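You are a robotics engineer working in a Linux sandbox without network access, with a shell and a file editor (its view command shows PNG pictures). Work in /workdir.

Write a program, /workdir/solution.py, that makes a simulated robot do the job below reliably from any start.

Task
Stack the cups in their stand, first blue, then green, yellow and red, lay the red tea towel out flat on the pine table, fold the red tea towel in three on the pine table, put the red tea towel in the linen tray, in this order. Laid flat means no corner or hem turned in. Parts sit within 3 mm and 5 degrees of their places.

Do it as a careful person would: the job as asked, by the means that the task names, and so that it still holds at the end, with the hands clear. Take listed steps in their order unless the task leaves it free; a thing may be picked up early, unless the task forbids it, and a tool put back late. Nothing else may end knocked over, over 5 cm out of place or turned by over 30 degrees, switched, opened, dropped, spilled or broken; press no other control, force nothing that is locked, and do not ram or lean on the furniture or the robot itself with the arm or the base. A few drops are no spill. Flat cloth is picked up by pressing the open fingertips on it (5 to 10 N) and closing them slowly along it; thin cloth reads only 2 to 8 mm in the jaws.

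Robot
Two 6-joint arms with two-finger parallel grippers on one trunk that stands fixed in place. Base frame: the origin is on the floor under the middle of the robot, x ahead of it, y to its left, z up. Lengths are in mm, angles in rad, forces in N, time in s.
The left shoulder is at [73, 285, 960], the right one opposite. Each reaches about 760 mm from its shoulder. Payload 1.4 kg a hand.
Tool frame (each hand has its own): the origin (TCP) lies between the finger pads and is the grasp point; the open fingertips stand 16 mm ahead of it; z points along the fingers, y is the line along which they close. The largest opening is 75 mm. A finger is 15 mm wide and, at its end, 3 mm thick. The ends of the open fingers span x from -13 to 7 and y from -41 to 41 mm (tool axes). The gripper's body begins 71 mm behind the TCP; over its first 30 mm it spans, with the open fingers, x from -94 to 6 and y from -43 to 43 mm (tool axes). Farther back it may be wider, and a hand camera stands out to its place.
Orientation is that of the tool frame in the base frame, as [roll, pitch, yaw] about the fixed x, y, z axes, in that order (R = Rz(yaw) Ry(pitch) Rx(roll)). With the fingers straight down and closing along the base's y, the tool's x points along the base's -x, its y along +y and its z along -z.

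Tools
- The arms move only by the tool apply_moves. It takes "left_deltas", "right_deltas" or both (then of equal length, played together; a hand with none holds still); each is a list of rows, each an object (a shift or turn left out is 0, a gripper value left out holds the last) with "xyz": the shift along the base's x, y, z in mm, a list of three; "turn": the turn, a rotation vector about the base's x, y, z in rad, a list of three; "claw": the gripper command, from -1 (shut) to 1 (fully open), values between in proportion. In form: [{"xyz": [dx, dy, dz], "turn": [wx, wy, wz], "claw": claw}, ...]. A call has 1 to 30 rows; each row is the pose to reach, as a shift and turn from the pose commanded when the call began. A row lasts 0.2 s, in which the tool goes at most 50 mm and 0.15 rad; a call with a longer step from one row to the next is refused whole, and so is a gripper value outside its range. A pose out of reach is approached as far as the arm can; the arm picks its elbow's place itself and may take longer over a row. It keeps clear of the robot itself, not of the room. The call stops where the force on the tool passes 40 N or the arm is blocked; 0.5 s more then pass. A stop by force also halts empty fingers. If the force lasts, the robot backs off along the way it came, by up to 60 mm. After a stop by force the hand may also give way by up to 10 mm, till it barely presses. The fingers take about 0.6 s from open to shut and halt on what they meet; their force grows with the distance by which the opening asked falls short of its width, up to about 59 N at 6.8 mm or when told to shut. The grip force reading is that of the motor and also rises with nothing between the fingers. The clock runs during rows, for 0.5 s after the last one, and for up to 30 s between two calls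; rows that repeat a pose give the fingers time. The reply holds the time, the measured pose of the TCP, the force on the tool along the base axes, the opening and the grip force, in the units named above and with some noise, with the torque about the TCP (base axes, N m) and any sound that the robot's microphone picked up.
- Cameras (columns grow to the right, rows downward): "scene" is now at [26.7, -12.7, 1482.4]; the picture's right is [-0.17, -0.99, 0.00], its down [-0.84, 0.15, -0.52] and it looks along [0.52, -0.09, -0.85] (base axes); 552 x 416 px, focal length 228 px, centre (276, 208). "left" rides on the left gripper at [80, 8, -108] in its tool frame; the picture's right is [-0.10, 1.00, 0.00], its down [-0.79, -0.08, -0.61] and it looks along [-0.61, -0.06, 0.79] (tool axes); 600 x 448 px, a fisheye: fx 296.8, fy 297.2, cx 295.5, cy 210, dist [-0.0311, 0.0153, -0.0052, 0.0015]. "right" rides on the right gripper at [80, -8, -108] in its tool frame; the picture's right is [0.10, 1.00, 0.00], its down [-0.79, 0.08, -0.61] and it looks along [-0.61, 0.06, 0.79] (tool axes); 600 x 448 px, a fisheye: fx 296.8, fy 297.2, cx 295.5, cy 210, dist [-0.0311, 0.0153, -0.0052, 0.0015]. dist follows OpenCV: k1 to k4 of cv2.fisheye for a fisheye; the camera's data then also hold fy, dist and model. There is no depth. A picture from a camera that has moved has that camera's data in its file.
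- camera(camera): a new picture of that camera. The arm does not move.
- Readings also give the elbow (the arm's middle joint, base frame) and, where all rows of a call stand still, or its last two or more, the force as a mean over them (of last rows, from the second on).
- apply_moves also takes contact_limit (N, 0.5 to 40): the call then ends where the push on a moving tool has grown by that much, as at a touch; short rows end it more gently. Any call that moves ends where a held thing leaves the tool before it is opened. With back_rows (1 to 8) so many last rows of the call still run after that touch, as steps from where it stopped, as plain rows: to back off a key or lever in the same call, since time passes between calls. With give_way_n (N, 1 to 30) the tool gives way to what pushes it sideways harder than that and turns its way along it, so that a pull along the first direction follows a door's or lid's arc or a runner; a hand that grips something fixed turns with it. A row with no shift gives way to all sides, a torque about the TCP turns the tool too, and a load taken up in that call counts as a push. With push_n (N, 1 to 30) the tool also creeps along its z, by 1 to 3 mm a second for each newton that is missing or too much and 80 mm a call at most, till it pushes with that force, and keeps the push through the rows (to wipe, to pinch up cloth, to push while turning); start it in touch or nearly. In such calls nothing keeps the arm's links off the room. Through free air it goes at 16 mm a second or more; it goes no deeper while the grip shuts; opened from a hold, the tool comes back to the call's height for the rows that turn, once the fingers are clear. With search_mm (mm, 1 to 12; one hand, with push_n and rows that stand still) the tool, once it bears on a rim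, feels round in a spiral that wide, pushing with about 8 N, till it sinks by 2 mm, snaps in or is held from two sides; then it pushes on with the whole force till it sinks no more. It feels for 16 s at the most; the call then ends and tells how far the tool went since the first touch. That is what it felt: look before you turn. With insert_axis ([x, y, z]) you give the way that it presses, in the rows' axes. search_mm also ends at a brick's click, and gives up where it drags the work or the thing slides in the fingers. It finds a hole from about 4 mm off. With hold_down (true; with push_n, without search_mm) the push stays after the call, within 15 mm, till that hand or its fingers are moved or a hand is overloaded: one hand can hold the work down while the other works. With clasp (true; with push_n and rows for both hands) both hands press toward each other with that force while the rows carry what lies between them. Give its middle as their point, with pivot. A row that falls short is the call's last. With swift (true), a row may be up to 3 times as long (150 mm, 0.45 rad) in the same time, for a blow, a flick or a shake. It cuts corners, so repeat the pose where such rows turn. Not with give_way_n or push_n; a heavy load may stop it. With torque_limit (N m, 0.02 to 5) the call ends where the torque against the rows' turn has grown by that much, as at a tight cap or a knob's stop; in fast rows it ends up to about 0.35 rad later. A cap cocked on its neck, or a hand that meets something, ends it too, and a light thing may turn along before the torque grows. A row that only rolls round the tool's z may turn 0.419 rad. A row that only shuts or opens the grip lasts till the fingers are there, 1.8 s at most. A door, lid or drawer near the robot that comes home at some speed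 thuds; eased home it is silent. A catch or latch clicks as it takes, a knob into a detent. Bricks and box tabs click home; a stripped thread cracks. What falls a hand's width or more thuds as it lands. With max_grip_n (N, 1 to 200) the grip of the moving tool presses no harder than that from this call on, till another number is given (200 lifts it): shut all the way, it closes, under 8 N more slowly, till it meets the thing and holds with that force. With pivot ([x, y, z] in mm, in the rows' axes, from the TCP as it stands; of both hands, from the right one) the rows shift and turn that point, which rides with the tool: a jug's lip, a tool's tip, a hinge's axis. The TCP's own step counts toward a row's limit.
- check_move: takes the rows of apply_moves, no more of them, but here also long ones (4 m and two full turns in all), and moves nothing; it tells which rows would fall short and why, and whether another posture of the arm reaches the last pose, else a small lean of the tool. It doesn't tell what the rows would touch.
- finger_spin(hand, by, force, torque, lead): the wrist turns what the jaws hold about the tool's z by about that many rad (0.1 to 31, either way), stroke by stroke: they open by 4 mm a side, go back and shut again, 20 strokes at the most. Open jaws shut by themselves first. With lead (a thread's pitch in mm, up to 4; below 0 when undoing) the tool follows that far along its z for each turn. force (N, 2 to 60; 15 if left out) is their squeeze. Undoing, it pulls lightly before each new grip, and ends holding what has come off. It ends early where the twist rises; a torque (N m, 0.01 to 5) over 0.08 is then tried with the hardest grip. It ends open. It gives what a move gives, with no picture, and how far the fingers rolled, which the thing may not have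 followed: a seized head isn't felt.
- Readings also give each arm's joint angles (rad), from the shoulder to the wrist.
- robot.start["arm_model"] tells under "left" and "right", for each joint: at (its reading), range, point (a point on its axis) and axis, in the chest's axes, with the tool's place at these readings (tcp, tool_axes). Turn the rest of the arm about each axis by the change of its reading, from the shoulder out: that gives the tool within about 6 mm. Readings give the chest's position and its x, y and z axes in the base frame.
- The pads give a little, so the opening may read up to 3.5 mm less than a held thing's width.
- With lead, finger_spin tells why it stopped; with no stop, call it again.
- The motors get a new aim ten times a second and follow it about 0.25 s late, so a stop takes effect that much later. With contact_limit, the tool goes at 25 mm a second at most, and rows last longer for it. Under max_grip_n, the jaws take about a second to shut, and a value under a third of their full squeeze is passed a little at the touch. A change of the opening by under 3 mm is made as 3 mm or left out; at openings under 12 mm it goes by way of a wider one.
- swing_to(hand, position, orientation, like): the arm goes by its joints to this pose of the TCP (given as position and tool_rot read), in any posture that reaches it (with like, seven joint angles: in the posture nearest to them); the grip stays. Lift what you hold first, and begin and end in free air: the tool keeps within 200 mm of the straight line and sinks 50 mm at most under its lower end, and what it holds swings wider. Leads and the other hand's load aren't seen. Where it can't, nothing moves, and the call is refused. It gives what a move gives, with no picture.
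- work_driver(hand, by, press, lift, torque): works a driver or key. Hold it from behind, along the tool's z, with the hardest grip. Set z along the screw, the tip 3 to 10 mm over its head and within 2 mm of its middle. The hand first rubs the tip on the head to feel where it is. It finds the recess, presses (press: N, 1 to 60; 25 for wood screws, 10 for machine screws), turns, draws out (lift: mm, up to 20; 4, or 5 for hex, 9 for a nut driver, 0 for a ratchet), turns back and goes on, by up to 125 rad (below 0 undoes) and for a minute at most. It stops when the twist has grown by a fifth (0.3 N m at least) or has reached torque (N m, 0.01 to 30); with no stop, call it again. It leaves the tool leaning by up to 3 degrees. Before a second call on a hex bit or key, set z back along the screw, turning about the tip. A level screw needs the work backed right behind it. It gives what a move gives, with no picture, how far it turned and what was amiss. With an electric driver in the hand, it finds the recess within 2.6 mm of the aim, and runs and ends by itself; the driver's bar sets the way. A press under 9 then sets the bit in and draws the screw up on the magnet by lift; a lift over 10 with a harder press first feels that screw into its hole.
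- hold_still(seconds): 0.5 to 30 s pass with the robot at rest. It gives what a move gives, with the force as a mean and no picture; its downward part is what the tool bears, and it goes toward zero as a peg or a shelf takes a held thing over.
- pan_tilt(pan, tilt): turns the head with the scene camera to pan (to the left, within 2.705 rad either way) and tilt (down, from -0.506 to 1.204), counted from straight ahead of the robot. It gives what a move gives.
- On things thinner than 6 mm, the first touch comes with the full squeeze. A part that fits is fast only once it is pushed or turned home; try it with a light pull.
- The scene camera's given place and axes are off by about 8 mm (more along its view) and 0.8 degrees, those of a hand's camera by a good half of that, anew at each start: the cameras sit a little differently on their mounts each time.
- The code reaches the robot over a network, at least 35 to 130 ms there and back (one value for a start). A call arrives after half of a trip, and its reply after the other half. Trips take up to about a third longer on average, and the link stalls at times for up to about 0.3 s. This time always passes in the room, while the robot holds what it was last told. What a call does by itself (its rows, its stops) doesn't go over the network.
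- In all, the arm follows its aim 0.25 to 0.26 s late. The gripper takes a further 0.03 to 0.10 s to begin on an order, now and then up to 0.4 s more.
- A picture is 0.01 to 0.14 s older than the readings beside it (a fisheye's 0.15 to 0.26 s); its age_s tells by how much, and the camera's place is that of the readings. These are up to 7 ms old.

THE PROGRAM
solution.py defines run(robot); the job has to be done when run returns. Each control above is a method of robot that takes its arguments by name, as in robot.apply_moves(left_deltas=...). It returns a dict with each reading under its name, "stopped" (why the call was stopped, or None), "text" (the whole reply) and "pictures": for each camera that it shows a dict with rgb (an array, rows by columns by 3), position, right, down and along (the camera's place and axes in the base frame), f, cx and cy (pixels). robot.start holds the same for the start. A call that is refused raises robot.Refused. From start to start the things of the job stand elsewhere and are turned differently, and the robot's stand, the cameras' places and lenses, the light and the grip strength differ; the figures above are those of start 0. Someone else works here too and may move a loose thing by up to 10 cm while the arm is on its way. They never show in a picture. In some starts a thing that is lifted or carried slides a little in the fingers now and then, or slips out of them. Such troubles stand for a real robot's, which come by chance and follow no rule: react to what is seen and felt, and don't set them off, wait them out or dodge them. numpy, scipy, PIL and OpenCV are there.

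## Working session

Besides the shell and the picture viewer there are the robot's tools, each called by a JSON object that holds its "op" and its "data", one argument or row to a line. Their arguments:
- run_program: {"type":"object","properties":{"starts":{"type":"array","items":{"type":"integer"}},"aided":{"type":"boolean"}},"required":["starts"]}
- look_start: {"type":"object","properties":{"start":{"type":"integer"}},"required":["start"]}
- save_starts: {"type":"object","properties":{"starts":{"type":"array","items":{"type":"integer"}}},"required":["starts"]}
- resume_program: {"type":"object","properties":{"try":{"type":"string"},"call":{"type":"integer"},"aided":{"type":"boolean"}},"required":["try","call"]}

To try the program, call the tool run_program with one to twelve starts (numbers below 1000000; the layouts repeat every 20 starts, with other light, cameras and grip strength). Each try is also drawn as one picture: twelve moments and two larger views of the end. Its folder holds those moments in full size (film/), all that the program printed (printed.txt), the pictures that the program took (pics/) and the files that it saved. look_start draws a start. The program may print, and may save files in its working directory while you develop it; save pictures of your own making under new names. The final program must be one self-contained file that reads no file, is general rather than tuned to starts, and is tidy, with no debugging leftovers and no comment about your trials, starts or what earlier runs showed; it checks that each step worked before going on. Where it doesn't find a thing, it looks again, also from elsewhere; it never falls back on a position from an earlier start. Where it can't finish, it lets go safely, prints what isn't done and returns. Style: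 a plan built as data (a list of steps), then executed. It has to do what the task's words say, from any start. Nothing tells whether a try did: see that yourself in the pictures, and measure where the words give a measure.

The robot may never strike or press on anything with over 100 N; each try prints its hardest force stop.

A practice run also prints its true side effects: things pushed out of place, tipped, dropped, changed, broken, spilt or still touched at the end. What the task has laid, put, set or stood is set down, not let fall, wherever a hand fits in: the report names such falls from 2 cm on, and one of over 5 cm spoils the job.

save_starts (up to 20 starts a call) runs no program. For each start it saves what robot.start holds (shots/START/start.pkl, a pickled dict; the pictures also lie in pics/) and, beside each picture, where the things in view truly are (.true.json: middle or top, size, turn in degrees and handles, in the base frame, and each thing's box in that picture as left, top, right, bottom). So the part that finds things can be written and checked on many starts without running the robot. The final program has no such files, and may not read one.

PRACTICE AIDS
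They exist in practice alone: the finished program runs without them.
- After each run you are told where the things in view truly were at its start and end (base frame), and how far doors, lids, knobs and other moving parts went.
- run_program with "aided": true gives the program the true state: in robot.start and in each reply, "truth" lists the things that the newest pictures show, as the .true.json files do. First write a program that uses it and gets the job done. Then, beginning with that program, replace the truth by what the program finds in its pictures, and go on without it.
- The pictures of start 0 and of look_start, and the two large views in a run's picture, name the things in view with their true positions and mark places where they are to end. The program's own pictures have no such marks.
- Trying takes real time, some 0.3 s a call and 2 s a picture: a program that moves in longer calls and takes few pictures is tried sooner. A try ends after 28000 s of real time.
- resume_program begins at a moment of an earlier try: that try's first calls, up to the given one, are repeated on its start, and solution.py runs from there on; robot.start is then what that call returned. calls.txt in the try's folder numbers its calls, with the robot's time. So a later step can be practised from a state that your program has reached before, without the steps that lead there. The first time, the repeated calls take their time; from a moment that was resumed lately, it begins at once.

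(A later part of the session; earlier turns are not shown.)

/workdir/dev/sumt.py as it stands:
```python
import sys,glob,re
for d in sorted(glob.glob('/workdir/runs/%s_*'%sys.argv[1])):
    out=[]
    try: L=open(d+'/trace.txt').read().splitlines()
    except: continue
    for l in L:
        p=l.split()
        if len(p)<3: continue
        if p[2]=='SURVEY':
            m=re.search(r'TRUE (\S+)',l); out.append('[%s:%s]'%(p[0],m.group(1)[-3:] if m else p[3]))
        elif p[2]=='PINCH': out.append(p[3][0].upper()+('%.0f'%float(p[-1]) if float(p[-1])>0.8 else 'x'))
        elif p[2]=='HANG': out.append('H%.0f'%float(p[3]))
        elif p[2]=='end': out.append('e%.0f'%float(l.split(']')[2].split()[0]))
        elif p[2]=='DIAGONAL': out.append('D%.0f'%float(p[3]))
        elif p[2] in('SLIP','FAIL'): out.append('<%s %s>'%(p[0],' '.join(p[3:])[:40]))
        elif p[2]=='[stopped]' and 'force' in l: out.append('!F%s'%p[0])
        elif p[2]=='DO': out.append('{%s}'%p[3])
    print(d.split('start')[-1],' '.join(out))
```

{"op": "run_program", "data": {
  "starts": [152,153,154,155,156,157,158,159,163,169,171,180],
  "aided": true
}}

```text
start 152: the program ran to its end; ended at 1500 s after 1510 calls; force stops 0; side effects: none; picture: runs/042_start152/film.png
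truly, at the start (base frame, mm): wire cup stand middle [591.0, -405.0, 815.0], turned -130.0 degrees; stacking cup middle [394.0, -458.0, 771.0], turned 178.0 degrees; stacking cup middle [433.0, -557.0, 763.0], turned -59.0 degrees; stacking cup middle [471.0, -247.0, 763.0], turned -6.0 degrees; stacking cup middle [268.0, -424.0, 771.0], turned -37.0 degrees; red tea towel middle [498.0, -63.0, 760.0], its own corners [[489.0, 31.0, 746.0], [443.0, -110.0, 742.0], [501.0, -166.0, 755.0], [566.0, -4.0, 741.0]], 22% lying open; pine table top [464.0, -70.0, 740.0], turned -90.0 degrees; linen tray top [430.0, 295.0, 746.0], turned -90.0 degrees; draining board middle [344.0, -425.0, 744.0], turned -90.0 degrees; linen tray middle [430.0, 295.0, 757.0], turned -90.0 degrees
truly, at the end (base frame, mm): wire cup stand middle [593.0, -405.0, 815.0], turned -132.0 degrees; stacking cup middle [587.0, -399.0, 769.0], turned 139.0 degrees; stacking cup middle [586.0, -398.0, 808.0], turned 138.0 degrees; stacking cup middle [587.0, -397.0, 847.0], turned 139.0 degrees; stacking cup middle [587.0, -398.0, 886.0], turned 143.0 degrees; red tea towel middle [501.0, -46.0, 757.0], its own corners [[481.0, -28.0, 753.0], [329.0, 1.0, 744.0], [449.0, 14.0, 741.0], [556.0, -5.0, 757.0]], 28% lying open; pine table top [464.0, -70.0, 740.0], turned -90.0 degrees; linen tray top [430.0, 295.0, 746.0], turned -90.0 degrees; linen tray middle [430.0, 295.0, 757.0], turned -90.0 degrees; draining board middle [344.0, -425.0, 744.0], turned -90.0 degrees
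truly, parts that move: door lever turns from 0 (shut) to 40 (open) degrees: -0 at the start, -0 to -0 on the way, -0 at the end
TIME LIMIT

start 153: the program ran to its end; ended at 957 s after 453 calls; force stops 0; side effects: none; picture: runs/042_start153/film.png
truly, at the start (base frame, mm): wire cup stand middle [613.0, -238.0, 815.0], turned 66.0 degrees; stacking cup middle [478.0, -339.0, 771.0], turned -104.0 degrees; stacking cup middle [368.0, -303.0, 771.0], turned 18.0 degrees; stacking cup middle [442.0, -195.0, 763.0], turned 138.0 degrees; stacking cup middle [388.0, -487.0, 767.0], turned -165.0 degrees; red tea towel middle [517.0, 10.0, 759.0], its own corners [[528.0, 118.0, 741.0], [457.0, -12.0, 742.0], [483.0, -83.0, 755.0], [610.0, 30.0, 741.0]], 20% lying open; linen tray top [530.0, 345.0, 746.0], turned -90.0 degrees; draining board middle [445.0, -375.0, 744.0], turned -90.0 degrees
truly, at the end (base frame, mm): wire cup stand middle [617.0, -237.0, 815.0], turned 64.0 degrees; stacking cup middle [608.0, -234.0, 769.0], turned 162.0 degrees; stacking cup middle [610.0, -232.0, 808.0], turned 154.0 degrees; stacking cup middle [610.0, -233.0, 847.0], turned 153.0 degrees; stacking cup middle [610.0, -232.0, 886.0], turned 152.0 degrees; red tea towel middle [530.0, 338.0, 752.0], its own corners [[685.0, 402.0, 747.0], [670.0, 281.0, 757.0], [425.0, 264.0, 747.0], [442.0, 397.0, 747.0]], 33% lying open; pine table top [564.0, -20.0, 740.0], turned -90.0 degrees; linen tray top [530.0, 345.0, 746.0], turned -90.0 degrees; draining board middle [445.0, -375.0, 744.0], turned -90.0 degrees; linen tray middle [530.0, 345.0, 757.0], turned -90.0 degrees; door middle [-50.0, 772.0, 999.0], turned to 0.0 degrees (shut 0.0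, open 100.0)
truly, parts that move: door lever turns from 0 (shut) to 40 (open) degrees: -0 at the start, -0 to -0 on the way, -0 at the end; door turns from 0 (shut) to 100 (open) degrees: 0 at the start, 0 to 0 on the way, 0 at the end
undone []

start 154: the program ran to its end; ended at 791 s after 368 calls; force stops 0; side effects: none; picture: runs/042_start154/film.png
truly, at the start (base frame, mm): wire cup stand middle [601.0, -275.0, 815.0], turned -165.0 degrees; stacking cup middle [469.0, -226.0, 763.0], turned 143.0 degrees; stacking cup middle [324.0, -215.0, 763.0], turned -77.0 degrees; stacking cup middle [525.0, -447.0, 763.0], turned -63.0 degrees; stacking cup middle [325.0, -499.0, 771.0], turned -4.0 degrees; red tea towel middle [497.0, -79.0, 759.0], its own corners [[498.0, 27.0, 741.0], [441.0, -117.0, 742.0], [472.0, -172.0, 762.0], [583.0, -54.0, 742.0]], 19% lying open; pine table top [464.0, -70.0, 740.0], turned -90.0 degrees; linen tray top [430.0, 295.0, 746.0], turned -90.0 degrees; draining board middle [339.0, -426.0, 744.0], turned -93.0 degrees; linen tray middle [430.0, 295.0, 757.0], turned -90.0 degrees
truly, at the end (base frame, mm): wire cup stand middle [600.0, -274.0, 815.0], turned -166.0 degrees; stacking cup middle [592.0, -277.0, 769.0], turned -165.0 degrees; stacking cup middle [593.0, -277.0, 808.0], turned -164.0 degrees; stacking cup middle [591.0, -277.0, 847.0], turned -165.0 degrees; stacking cup middle [590.0, -277.0, 886.0], turned -165.0 degrees; red tea towel middle [425.0, 291.0, 750.0], its own corners [[572.0, 222.0, 760.0], [580.0, 354.0, 749.0], [284.0, 376.0, 747.0], [279.0, 225.0, 752.0]], 34% lying open; pine table top [464.0, -70.0, 740.0], turned -90.0 degrees; linen tray top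 [430.0, 295.0, 746.0], turned -90.0 degrees; draining board middle [339.0, -426.0, 744.0], turned -93.0 degrees; linen tray middle [430.0, 295.0, 757.0], turned -90.0 degrees
truly, parts that move: door lever turns from 0 (shut) to 40 (open) degrees: -0 at the start, -0 to -0 on the way, -0 at the end
undone []

start 155: the program ran to its end; ended at 705 s after 332 calls; force stops 0; side effects: none; picture: runs/042_start155/film.png
truly, at the start (base frame, mm): wire cup stand middle [598.0, -401.0, 815.0], turned 129.0 degrees; stacking cup middle [402.0, -449.0, 771.0], turned -156.0 degrees; stacking cup middle [271.0, -555.0, 766.0], turned -144.0 degrees; stacking cup middle [466.0, -239.0, 763.0], turned 6.0 degrees; stacking cup middle [329.0, -239.0, 763.0], turned -136.0 degrees; red tea towel middle [452.0, -44.0, 760.0], its own corners [[437.0, 51.0, 741.0], [412.0, -95.0, 741.0], [447.0, -139.0, 749.0], [540.0, 33.0, 741.0]], 22% lying open; pine table top [464.0, -70.0, 740.0], turned -90.0 degrees; linen tray top [430.0, 295.0, 746.0], turned -90.0 degrees; draining board middle [350.0, -433.0, 744.0], turned -89.0 degrees; linen tray middle [430.0, 295.0, 757.0], turned -90.0 degrees
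truly, at the end (base frame, mm): wire cup stand middle [595.0, -400.0, 815.0], turned 131.0 degrees; stacking cup middle [588.0, -407.0, 769.0], turned -139.0 degrees; stacking cup middle [587.0, -406.0, 808.0], turned -142.0 degrees; stacking cup middle [588.0, -405.0, 847.0], turned -140.0 degrees; stacking cup middle [586.0, -405.0, 886.0], turned -144.0 degrees; red tea towel middle [422.0, 293.0, 751.0], its own corners [[575.0, 250.0, 759.0], [566.0, 370.0, 747.0], [268.0, 361.0, 747.0], [290.0, 215.0, 748.0]], 34% lying open; pine table top [464.0, -70.0, 740.0], turned -90.0 degrees; linen tray top [430.0, 295.0, 746.0], turned -90.0 degrees; draining board middle [350.0, -433.0, 744.0], turned -89.0 degrees; linen tray middle [430.0, 295.0, 757.0], turned -90.0 degrees
truly, parts that move: door lever turns from 0 (shut) to 40 (open) degrees: -0 at the start, -0 to -0 on the way, -0 at the end
undone []

start 156: the program ran to its end; ended at 895 s after 405 calls; force stops 0; side effects: none; picture: runs/042_start156/film.png
truly, at the start (base frame, mm): wire cup stand middle [527.0, -200.0, 815.0], turned -34.0 degrees; stacking cup middle [570.0, -445.0, 763.0], turned 174.0 degrees; stacking cup middle [327.0, -292.0, 771.0], turned 33.0 degrees; stacking cup middle [600.0, -325.0, 763.0], turned 151.0 degrees; stacking cup middle [332.0, -505.0, 767.0], turned -5.0 degrees; red tea towel middle [522.0, -39.0, 759.0], its own corners [[515.0, 51.0, 741.0], [475.0, -89.0, 741.0], [523.0, -140.0, 755.0], [576.0, 18.0, 741.0]], 21% lying open; linen tray top [480.0, 345.0, 746.0], turned -90.0 degrees; draining board middle [400.0, -387.0, 744.0], turned -90.0 degrees; linen tray middle [480.0, 345.0, 757.0], turned -90.0 degrees
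truly, at the end (base frame, mm): wire cup stand middle [527.0, -198.0, 815.0], turned -33.0 degrees; stacking cup middle [522.0, -207.0, 769.0], turned -121.0 degrees; stacking cup middle [522.0, -206.0, 808.0], turned -124.0 degrees; stacking cup middle [522.0, -205.0, 847.0], turned -124.0 degrees; stacking cup middle [521.0, -204.0, 886.0], turned -125.0 degrees; red tea towel middle [487.0, 343.0, 752.0], its own corners [[623.0, 281.0, 758.0], [646.0, 392.0, 747.0], [356.0, 422.0, 747.0], [356.0, 266.0, 751.0]], 33% lying open; pine table top [514.0, -20.0, 740.0], turned -90.0 degrees; linen tray top [480.0, 345.0, 746.0], turned -90.0 degrees; draining board middle [400.0, -387.0, 744.0], turned -90.0 degrees; linen tray middle [480.0, 345.0, 757.0], turned -90.0 degrees
truly, parts that move: door lever turns from 0 (shut) to 40 (open) degrees: -0 at the start, -0 to -0 on the way, -0 at the end
undone []

start 157: the program ran to its end; ended at 696 s after 334 calls; force stops 0; side effects: none; picture: runs/042_start157/film.png
truly, at the start (base frame, mm): wire cup stand middle [572.0, -366.0, 815.0], turned 50.0 degrees; stacking cup middle [357.0, -244.0, 763.0], turned -12.0 degrees; stacking cup middle [496.0, -586.0, 767.0], turned -140.0 degrees; stacking cup middle [445.0, -342.0, 763.0], turned 159.0 degrees; stacking cup middle [295.0, -563.0, 769.0], turned 34.0 degrees; red tea towel middle [518.0, -160.0, 757.0], its own corners [[542.0, -67.0, 741.0], [457.0, -188.0, 741.0], [475.0, -255.0, 762.0], [599.0, -106.0, 741.0]], 21% lying open; linen tray top [480.0, 245.0, 746.0], turned -90.0 degrees; draining board middle [395.0, -475.0, 744.0], turned -90.0 degrees; linen tray middle [480.0, 245.0, 757.0], turned -90.0 degrees
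truly, at the end (base frame, mm): wire cup stand middle [573.0, -366.0, 815.0], turned 50.0 degrees; stacking cup middle [566.0, -360.0, 769.0], turned 140.0 degrees; stacking cup middle [566.0, -359.0, 808.0], turned 140.0 degrees; stacking cup middle [566.0, -360.0, 847.0], turned 140.0 degrees; stacking cup middle [565.0, -362.0, 886.0], turned 139.0 degrees; red tea towel middle [469.0, 254.0, 753.0], its own corners [[600.0, 337.0, 747.0], [606.0, 207.0, 763.0], [371.0, 166.0, 747.0], [385.0, 323.0, 747.0]], 29% lying open; pine table top [514.0, -120.0, 740.0], turned -90.0 degrees; linen tray top [480.0, 245.0, 746.0], turned -90.0 degrees; draining board middle [395.0, -475.0, 744.0], turned -90.0 degrees; linen tray middle [480.0, 245.0, 757.0], turned -90.0 degrees; door middle [-100.0, 672.0, 999.0], turned to 0.0 degrees (shut 0.0, open 100.0)
truly, parts that move: door lever turns from 0 (shut) to 40 (open) degrees: -0 at the start, -0 to -0 on the way, -0 at the end; door turns from 0 (shut) to 100 (open) degrees: 0 at the start, 0 to 0 on the way, 0 at the end
undone []

start 158: the program ran to its end; ended at 1504 s after 659 calls; force stops 0; side effects: tea towel is still touched; picture: runs/042_start158/film.png
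truly, at the start (base frame, mm): wire cup stand middle [599.0, -246.0, 815.0], turned 163.0 degrees; stacking cup middle [555.0, -403.0, 763.0], turned -74.0 degrees; stacking cup middle [249.0, -382.0, 771.0], turned -127.0 degrees; stacking cup middle [373.0, -229.0, 763.0], turned 4.0 degrees; stacking cup middle [283.0, -478.0, 771.0], turned 11.0 degrees; red tea towel middle [433.0, -30.0, 759.0], its own corners [[479.0, 64.0, 741.0], [374.0, -32.0, 741.0], [375.0, -111.0, 763.0], [532.0, -13.0, 741.0]], 19% lying open; pine table top [464.0, -70.0, 740.0], turned -90.0 degrees; linen tray top [430.0, 295.0, 746.0], turned -90.0 degrees; draining board middle [331.0, -432.0, 744.0], turned -91.0 degrees; linen tray middle [430.0, 295.0, 757.0], turned -90.0 degrees
truly, at the end (base frame, mm): wire cup stand middle [600.0, -246.0, 815.0], turned 163.0 degrees; stacking cup middle [591.0, -243.0, 769.0], turned 163.0 degrees; red tea towel middle [290.0, 107.0, 1107.0], its own corners [[273.0, 74.0, 1220.0], [224.0, 94.0, 925.0], [311.0, 163.0, 870.0], [294.0, 63.0, 1181.0]], 8% lying open; pine table top [464.0, -70.0, 740.0], turned -90.0 degrees; linen tray top [431.0, 295.0, 746.0], turned -90.0 degrees; door lever middle [139.0, 722.0, 1021.0], turned to -0.0 degrees (shut 0.0, open 40.0); linen tray middle [431.0, 295.0, 757.0], turned -90.0 degrees
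truly, parts that move: door lever turns from 0 (shut) to 40 (open) degrees: -0 at the start, -0 to -0 on the way, -0 at the end
Could not put the towel in the tray: the towel does not lie folded in the tray
TIME LIMIT

start 159: the program ran to its end; ended at 1206 s after 575 calls; force stops 0; side effects: none; picture: runs/042_start159/film.png
truly, at the start (base frame, mm): wire cup stand middle [723.0, -147.0, 815.0], turned -68.0 degrees; stacking cup middle [439.0, -391.0, 766.0], turned -61.0 degrees; stacking cup middle [372.0, -240.0, 771.0], turned -7.0 degrees; stacking cup middle [465.0, -195.0, 771.0], turned 91.0 degrees; stacking cup middle [333.0, -349.0, 767.0], turned 117.0 degrees; red tea towel middle [563.0, -15.0, 760.0], its own corners [[623.0, 65.0, 741.0], [501.0, -11.0, 741.0], [490.0, -76.0, 756.0], [671.0, -4.0, 741.0]], 23% lying open; pine table top [565.0, 30.0, 740.0], turned -90.0 degrees; linen tray top [530.0, 395.0, 746.0], turned -90.0 degrees; draining board middle [440.0, -273.0, 744.0], turned -91.0 degrees
truly, at the end (base frame, mm): wire cup stand middle [726.0, -151.0, 815.0], turned -62.0 degrees; stacking cup middle [718.0, -155.0, 769.0], turned -153.0 degrees; stacking cup middle [719.0, -155.0, 808.0], turned -153.0 degrees; stacking cup middle [718.0, -153.0, 847.0], turned -158.0 degrees; stacking cup middle [719.0, -153.0, 886.0], turned -159.0 degrees; red tea towel middle [535.0, 405.0, 750.0], its own corners [[393.0, 337.0, 747.0], [397.0, 476.0, 748.0], [681.0, 488.0, 747.0], [683.0, 342.0, 757.0]], 34% lying open; pine table top [565.0, 30.0, 740.0], turned -90.0 degrees; linen tray top [528.0, 396.0, 746.0], turned -90.0 degrees; draining board middle [439.0, -273.0, 744.0], turned -91.0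 degrees; linen tray middle [528.0, 396.0, 757.0], turned -90.0 degrees
truly, parts that move: door lever turns from 0 (shut) to 40 (open) degrees: -0 at the start, -0 to -0 on the way, -0 at the end
Could not put the towel in the tray: the towel does not lie folded in the tray
undone []

start 163: the program ran to its end; ended at 919 s after 420 calls; force stops 0; side effects: none; picture: runs/042_start163/film.png
truly, at the start (base frame, mm): wire cup stand middle [585.0, -213.0, 815.0], turned 6.0 degrees; stacking cup middle [626.0, -438.0, 763.0], turned 98.0 degrees; stacking cup middle [317.0, -261.0, 771.0], turned 91.0 degrees; stacking cup middle [393.0, -275.0, 771.0], turned 79.0 degrees; stacking cup middle [342.0, -465.0, 766.0], turned -150.0 degrees; red tea towel middle [465.0, 46.0, 759.0], its own corners [[496.0, 134.0, 742.0], [419.0, 9.0, 741.0], [422.0, -50.0, 750.0], [565.0, 83.0, 741.0]], 21% lying open; pine table top [515.0, 30.0, 740.0], turned -90.0 degrees; linen tray top [480.0, 395.0, 746.0], turned -90.0 degrees; draining board middle [385.0, -348.0, 744.0], turned -93.0 degrees
truly, at the end (base frame, mm): wire cup stand middle [586.0, -212.0, 815.0], turned 6.0 degrees; stacking cup middle [577.0, -213.0, 769.0], turned -172.0 degrees; stacking cup middle [577.0, -214.0, 808.0], turned -173.0 degrees; stacking cup middle [576.0, -212.0, 847.0], turned -174.0 degrees; stacking cup middle [577.0, -211.0, 886.0], turned -173.0 degrees; red tea towel middle [474.0, 393.0, 751.0], its own corners [[342.0, 478.0, 747.0], [337.0, 327.0, 747.0], [622.0, 328.0, 763.0], [621.0, 461.0, 747.0]], 33% lying open; pine table top [515.0, 30.0, 740.0], turned -90.0 degrees; linen tray top [480.0, 395.0, 746.0], turned -90.0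 degrees; draining board middle [385.0, -348.0, 744.0], turned -93.0 degrees; linen tray middle [480.0, 395.0, 757.0], turned -90.0 degrees
truly, parts that move: door lever turns from 0 (shut) to 40 (open) degrees: -0 at the start, -0 to -0 on the way, -0 at the end
undone []

start 169: the program ran to its end; ended at 1504 s after 727 calls; force stops 0; side effects: tea towel is still touched; picture: runs/042_start169/film.png
truly, at the start (base frame, mm): wire cup stand middle [539.0, -207.0, 815.0], turned -79.0 degrees; stacking cup middle [617.0, -365.0, 763.0], turned -149.0 degrees; stacking cup middle [279.0, -212.0, 763.0], turned -41.0 degrees; stacking cup middle [371.0, -215.0, 766.0], turned 134.0 degrees; stacking cup middle [294.0, -393.0, 771.0], turned 155.0 degrees; red tea towel middle [443.0, -34.0, 761.0], its own corners [[472.0, 60.0, 741.0], [373.0, -61.0, 742.0], [386.0, -118.0, 759.0], [523.0, -18.0, 741.0]], 21% lying open; pine table top [465.0, 30.0, 740.0], turned -90.0 degrees; linen tray top [430.0, 395.0, 746.0], turned -90.0 degrees; draining board middle [344.0, -333.0, 744.0], turned -84.0 degrees; linen tray middle [430.0, 395.0, 757.0], turned -90.0 degrees
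truly, at the end (base frame, mm): wire cup stand middle [537.0, -205.0, 815.0], turned -78.0 degrees; stacking cup middle [528.0, -207.0, 769.0], turned -168.0 degrees; stacking cup middle [528.0, -205.0, 808.0], turned -170.0 degrees; stacking cup middle [527.0, -205.0, 847.0], turned -170.0 degrees; stacking cup middle [529.0, -204.0, 886.0], turned -173.0 degrees; red tea towel middle [468.0, 389.0, 753.0], its own corners [[373.0, 465.0, 763.0], [334.0, 341.0, 747.0], [594.0, 330.0, 775.0], [598.0, 453.0, 770.0]], 28% lying open; pine table top [465.0, 30.0, 740.0], turned -90.0 degrees; linen tray top [430.0, 395.0, 746.0], turned -90.0 degrees; linen tray middle [430.0, 395.0, 757.0], turned -90.0 degrees; draining board middle [344.0, -333.0, 744.0], turned -84.0 degrees
truly, parts that move: door lever turns from 0 (shut) to 40 (open) degrees: -0 at the start, -0 to -0 on the way, -0 at the end
TIME LIMIT

start 171: the program ran to its end; ended at 852 s after 403 calls; force stops 0; side effects: none; picture: runs/042_start171/film.png
truly, at the start (base frame, mm): wire cup stand middle [675.0, -100.0, 815.0], turned 167.0 degrees; stacking cup middle [679.0, -258.0, 763.0], turned 97.0 degrees; stacking cup middle [577.0, -351.0, 763.0], turned 8.0 degrees; stacking cup middle [503.0, -226.0, 771.0], turned 22.0 degrees; stacking cup middle [372.0, -207.0, 771.0], turned 22.0 degrees; red tea towel middle [480.0, 133.0, 758.0], its own corners [[474.0, 227.0, 741.0], [431.0, 89.0, 742.0], [471.0, 36.0, 758.0], [564.0, 210.0, 742.0]], 21% lying open; pine table top [515.0, 80.0, 740.0], turned -90.0 degrees; linen tray top [480.0, 445.0, 746.0], turned -90.0 degrees; draining board middle [418.0, -288.0, 744.0], turned -112.0 degrees; linen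 tray middle [480.0, 445.0, 757.0], turned -90.0 degrees
truly, at the end (base frame, mm): wire cup stand middle [675.0, -102.0, 815.0], turned 167.0 degrees; stacking cup middle [666.0, -100.0, 769.0], turned 168.0 degrees; stacking cup middle [666.0, -98.0, 808.0], turned 166.0 degrees; stacking cup middle [667.0, -100.0, 847.0], turned 170.0 degrees; stacking cup middle [668.0, -100.0, 886.0], turned 169.0 degrees; red tea towel middle [491.0, 453.0, 751.0], its own corners [[642.0, 528.0, 747.0], [629.0, 387.0, 763.0], [340.0, 396.0, 767.0], [353.0, 511.0, 747.0]], 34% lying open; pine table top [515.0, 80.0, 740.0], turned -90.0 degrees; linen tray top [480.0, 445.0, 746.0], turned -90.0 degrees; linen tray middle [480.0, 445.0, 757.0], turned -90.0 degrees; draining board middle [418.0, -288.0, 744.0], turned -112.0 degrees
truly, parts that move: door lever turns from 0 (shut) to 40 (open) degrees: -0 at the start, -0 to -0 on the way, -0 at the end
undone []

start 180: the program ran to its end; ended at 1501 s after 773 calls; force stops 0; side effects: tea towel is still touched; picture: runs/042_start180/film.png
truly, at the start (base frame, mm): wire cup stand middle [656.0, -486.0, 815.0], turned 39.0 degrees; stacking cup middle [338.0, -213.0, 763.0], turned 86.0 degrees; stacking cup middle [354.0, -429.0, 771.0], turned -179.0 degrees; stacking cup middle [563.0, -304.0, 763.0], turned -60.0 degrees; stacking cup middle [481.0, -477.0, 771.0], turned -153.0 degrees; red tea towel middle [451.0, -102.0, 758.0], its own corners [[479.0, -13.0, 745.0], [389.0, -133.0, 741.0], [410.0, -197.0, 757.0], [550.0, -56.0, 742.0]], 22% lying open; pine table top [515.0, -120.0, 740.0], turned -90.0 degrees; linen tray top [480.0, 245.0, 746.0], turned -90.0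 degrees; draining board middle [420.0, -491.0, 744.0], turned -99.0 degrees; linen tray middle [480.0, 245.0, 757.0], turned -90.0 degrees
truly, at the end (base frame, mm): wire cup stand middle [657.0, -486.0, 815.0], turned 39.0 degrees; stacking cup middle [652.0, -478.0, 769.0], turned 128.0 degrees; stacking cup middle [652.0, -479.0, 808.0], turned 128.0 degrees; stacking cup middle [652.0, -479.0, 847.0], turned 129.0 degrees; stacking cup middle [652.0, -478.0, 886.0], turned 129.0 degrees; red tea towel middle [327.0, -54.0, 1046.0], its own corners [[360.0, -182.0, 841.0], [342.0, -130.0, 1231.0], [366.0, 59.0, 1243.0], [344.0, 58.0, 825.0]], 12% lying open; pine table top [515.0, -120.0, 740.0], turned -90.0 degrees; linen tray top [480.0, 247.0, 746.0], turned -90.0 degrees
truly, parts that move: door lever turns from 0 (shut) to 40 (open) degrees: -0 at the start, -0 to -0 on the way, -0 at the end; door turns from 0 (shut) to 100 (open) degrees: 0 at the start, 0 to 0 on the way, 0 at the end
TIME LIMIT
```

```bash
cd /workdir; ls; wc -l src/*; python3 dev/sumt.py 042 | head -150
```

```text
__pycache__
dev
pics
runs
shots
solution.py
src
src_bak_030
src_bak_031
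src_bak_032
src_bak_039
src_bak_040
src_bak_041
src_bak_042
start0
view
   148 src/a_geometry.py
   172 src/b_view.py
   239 src/c_calibration.py
   534 src/d_things.py
   112 src/e_room.py
   175 src/f_motion.py
   173 src/g_worker.py
   442 src/h_cups.py
   245 src/i_pinching.py
   101 src/j_outline.py
   431 src/k_towel.py
    55 src/l_plan.py
  2827 total
152 [169:.22] {crown} L4 [181:.24] R3 [191:.22] L3 D384 [209:.19] Rx Rx Rx Rx <267 the fingers do not catch the towel> [278:.17] {crown} L9 [290:.17] R2 [300:.24] Lx Lx Lx Lx <356 the fingers do not catch the towel> [384:.28] {crown} Lx Lx Lx <432 the fingers do not catch the towel> [451:.28] {crown} Lx Lx Lx <499 the fingers do not catch the towel> [518:.28] {crown} Lx Lx Lx <566 the fingers do not catch the towel> [585:.28] {crown} Lx Lx Lx <633 the fingers do not catch the towel> [652:.28] {crown} Lx Lx Lx <700 the fingers do not catch the towel> [719:.28] {crown} Lx Lx Lx <767 the fingers do not catch the towel> [786:.28] {crown} Lx Lx Lx <834 the fingers do not catch the towel> [853:.28] {crown} Lx Lx Lx <901 the fingers do not catch the towel> [920:.28] {crown} Lx Lx Lx <968 the fingers do not catch the towel> [987:.28] {crown} Lx Lx Lx <1035 the fingers do not catch the towel> [1054:.28] {crown} Lx Lx Lx <1102 the fingers do not catch the towel> [1121:.28] {crown} Lx Lx Lx <1167 the fingers do not catch the towel> [1186:.28] {crown} Lx Lx Lx <1230 the fingers do not catch the towel> [1249:.28] {crown} Lx Lx Lx <1297 the fingers do not catch the towel> [1316:.28] {crown} Lx Lx Lx <1364 the fingers do not catch the towel> [1383:.28] {crown} Lx Lx Lx <1431 the fingers do not catch the towel> [1450:.28] {crown} Lx Lx Lx <1494 the fingers do not catch the towel> <1511 time limit>
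153 <103 the right hand was stopped on its way> [222:.20] {crown} L3 [234:.24] R3 [244:.27] L3 D438 [262:.29] {crown} L2 [274:.34] R2 [284:.19] L2 D383 [304:.33] R2 D496 [324:.51] e256 {toward} L3 R2 H211 [342:.58] e270 {away} L2 R2 H226 [362:.99] e283 {toward} L2 R2 H233 [381:.54] e273 {away} L2 R3 H227 [401:.98] e284 {mend} <403 the left hand has no room to wipe> [407:.98] [408:.98] L2 R2 [434:.36] [435:.36] L4 [453:.33]
154 <102 the yellow cup is not where it was> [202:.19] {crown} L3 [214:.24] R3 [224:.25] L2 D489 [244:.48] e263 {toward} L2 R2 H224 [263:.70] e285 {away} L2 R2 H207 [282:.96] e280 {toward} L2 R2 H239 [302:.58] e240 {away} L2 R2 H218 [323:.99] [324:.99] L2 R2 [350:.37] [351:.37] L4 [368:.34]
155 <107 the yellow cup is not where it was> [208:.22] {crown} L3 [220:.27] R2 [230:.29] L2 D466 [249:.47] e263 {toward} L2 R2 H225 [268:.67] e285 {away} L2 R2 H220 [287:.98] [288:.98] L3 R2 [314:.36] [315:.36] L4 [332:.34]
156 [151:.21] {crown} L8 [163:.24] R2 [173:.26] L4 D383 [191:.17] R2 D402 [208:.48] e0 {crown} L2 [220:.29] R2 [230:.30] L2 D461 [249:.50] e259 {toward} L2 R2 H213 [268:.52] e257 {away} L2 R2 H209 [288:.93] e277 {mend} [297:.96] e281 {mend} <299 the right hand has no room to wipe> [303:.96] e282 {toward} L3 R2 H227 [322:.56] e270 {away} L3 R3 H210 [342:.96] e286 {mend} [351:.98] e290 {mend} [360:.99] [361:.99] L2 R2 [387:.35] [388:.35] L4 [405:.33]
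157 [193:.21] {crown} L3 [205:.26] R3 [215:.19] L3 D345 [232:.24] R2 D443 [250:.44] e236 {toward} L2 R2 H178 [268:.45] e238 {away} L3 R3 H212 [289:.99] [290:.99] L3 R2 [316:.37] [317:.37] L5 [334:.29]
158 <166 the red cup has slipped in the fingers> [222:.19] {crown} L3 [234:.22] R4 [244:.25] Lx L3 D353 [270:.24] R2 D440 [288:.54] e277 {toward} L2 R2 H236 [307:.61] e278 {away} L2 R8 H217 [326:.92] e289 {toward} L2 R2 H225 [345:.64] e275 {away} L2 R3 H237 [366:.99] e287 {mend} [375:.00] [376:.00] L2 R2 [402:.36] [403:.36] L8 [420:.33] L5 [437:.25] [438:.25] {crown} L2 [450:.38] R1 [460:.31] L2 D489 [480:.50] e0 {crown} L6 [492:.35] R3 [502:.20] L3 D360 [519:.27] R3 D390 [537:.23] L3 D391 <552 no two opposite corners were found> [559:.16] {crown} L4 [571:.23] R4 [581:.32] L3 D401 [598:.28] {crown} L3 [610:.26] R2 [620:.34] L2 D461 [639:.28] {crown} L3 [651:.23] R4 <660 time limit>
159 <130 the right hand was stopped on its way> <175 the yellow cup has slipped in the finger> [267:.23] {crown} L3 [279:.26] R2 [289:.37] L2 D469 [308:.52] e279 {toward} L2 R3 H209 [326:.58] e280 {away} L2 R2 H214 [345:.00] [346:.00] L2 R2 [371:.36] [372:.36] L5 [389:.32] L5 [407:.28] [408:.28] {crown} L2 [420:.39] R3 [430:.27] L4 D435 [448:.51] e240 {toward} L2 R2 H220 [469:.50] e273 {away} L2 R2 H228 [489:.97] e289 {mend} <491 the right hand has no room to wipe> [495:.97] e288 {toward} L2 R2 H219 [513:.52] e279 {away} L2 R2 H208 [532:.99] [533:.99] L2 R2 [557:.36] [558:.36] L4 [575:.34]
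163 [184:.21] {crown} L4 [196:.24] R3 [206:.21] L2 D386 [224:.24] R4 D406 [241:.33] e0 {crown} L2 [253:.28] R3 [263:.24] L4 D406 [280:.47] e247 {toward} L2 R2 H224 [300:.58] e268 {away} L2 R2 H223 [320:.96] e284 {mend} [329:.97] e286 {mend} [338:.97] e288 {toward} L2 R3 H223 [356:.58] e279 {away} L2 R2 H216 [375:.98] [376:.98] L2 R2 [402:.37] [403:.37] L4 [420:.33]
169 <36 the right hand was stopped on its way> <179 the right hand was stopped on its way> <251 the fingers missed the yellow cup> [347:.21] {crown} L5 [359:.22] R2 [369:.22] L2 D383 [387:.17] R4 D334 [404:.21] L3 D414 [421:.37] e0 {crown} L3 [433:.27] R4 [443:.32] L3 D387 [461:.26] R5 D392 [479:.20] L3 D384 <494 no two opposite corners were found> [501:.18] {crown} L6 [513:.21] R2 [524:.13] Lx L3 D340 [563:.21] R2 D403 [580:.28] {crown} L3 [592:.25] R3 [602:.20] L4 D391 [620:.17] R2 D466 [639:.48] e270 {toward} L2 R2 H227 [658:.68] e273 {away} L2 Rx R3 H209 [687:.98] [688:.98] L2 R2 [714:.37] [715:.37] L4 <728 time limit>
171 [31:.21] L6 [236:.16] {crown} L6 [248:.19] [250:.19] L3 [260:.19] R2 [275:.22] L4 D381 [293:.31] R2 D461 [312:.57] e283 {toward} L2 R2 H221 [331:.63] e281 {away} L2 R2 H219 [351:.98] e287 {mend} [360:.99] [361:.99] L2 R2 [385:.36] [386:.36] L4 [403:.34]
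180 <35 the fingers missed the yellow cup> <92 the right hand was stopped on its way> <212 the right hand was stopped on its way> <350 the right hand was stopped on its way> [438:.22] {crown} L4 [450:.25] R3 [460:.25] L2 D413 [477:.42] e248 {toward} L2 R6 H198 [496:.58] e279 {away} L2 R3 H232 [516:.82] e211 {toward} Lx R3 L2 H168 [549:.46] e237 {away} L2 R3 H195 [572:.80] e214 {toward} L2 R3 <590 the towel slipped> [597:.29] {crown} L3 [609:.32] R2 [619:.34] L4 D462 [638:.29] {crown} L4 [650:.26] R2 [660:.21] L4 D390 [678:.16] R2 D407 [695:.45] e269 {toward} Lx R2 L2 H214 [723:.59] e237 {away} L2 R2 H183 [743:.89] e287 {toward} L2 R3 H226 [761:.47] e246 {away} L2 R3 H197 <774 time limit>
```

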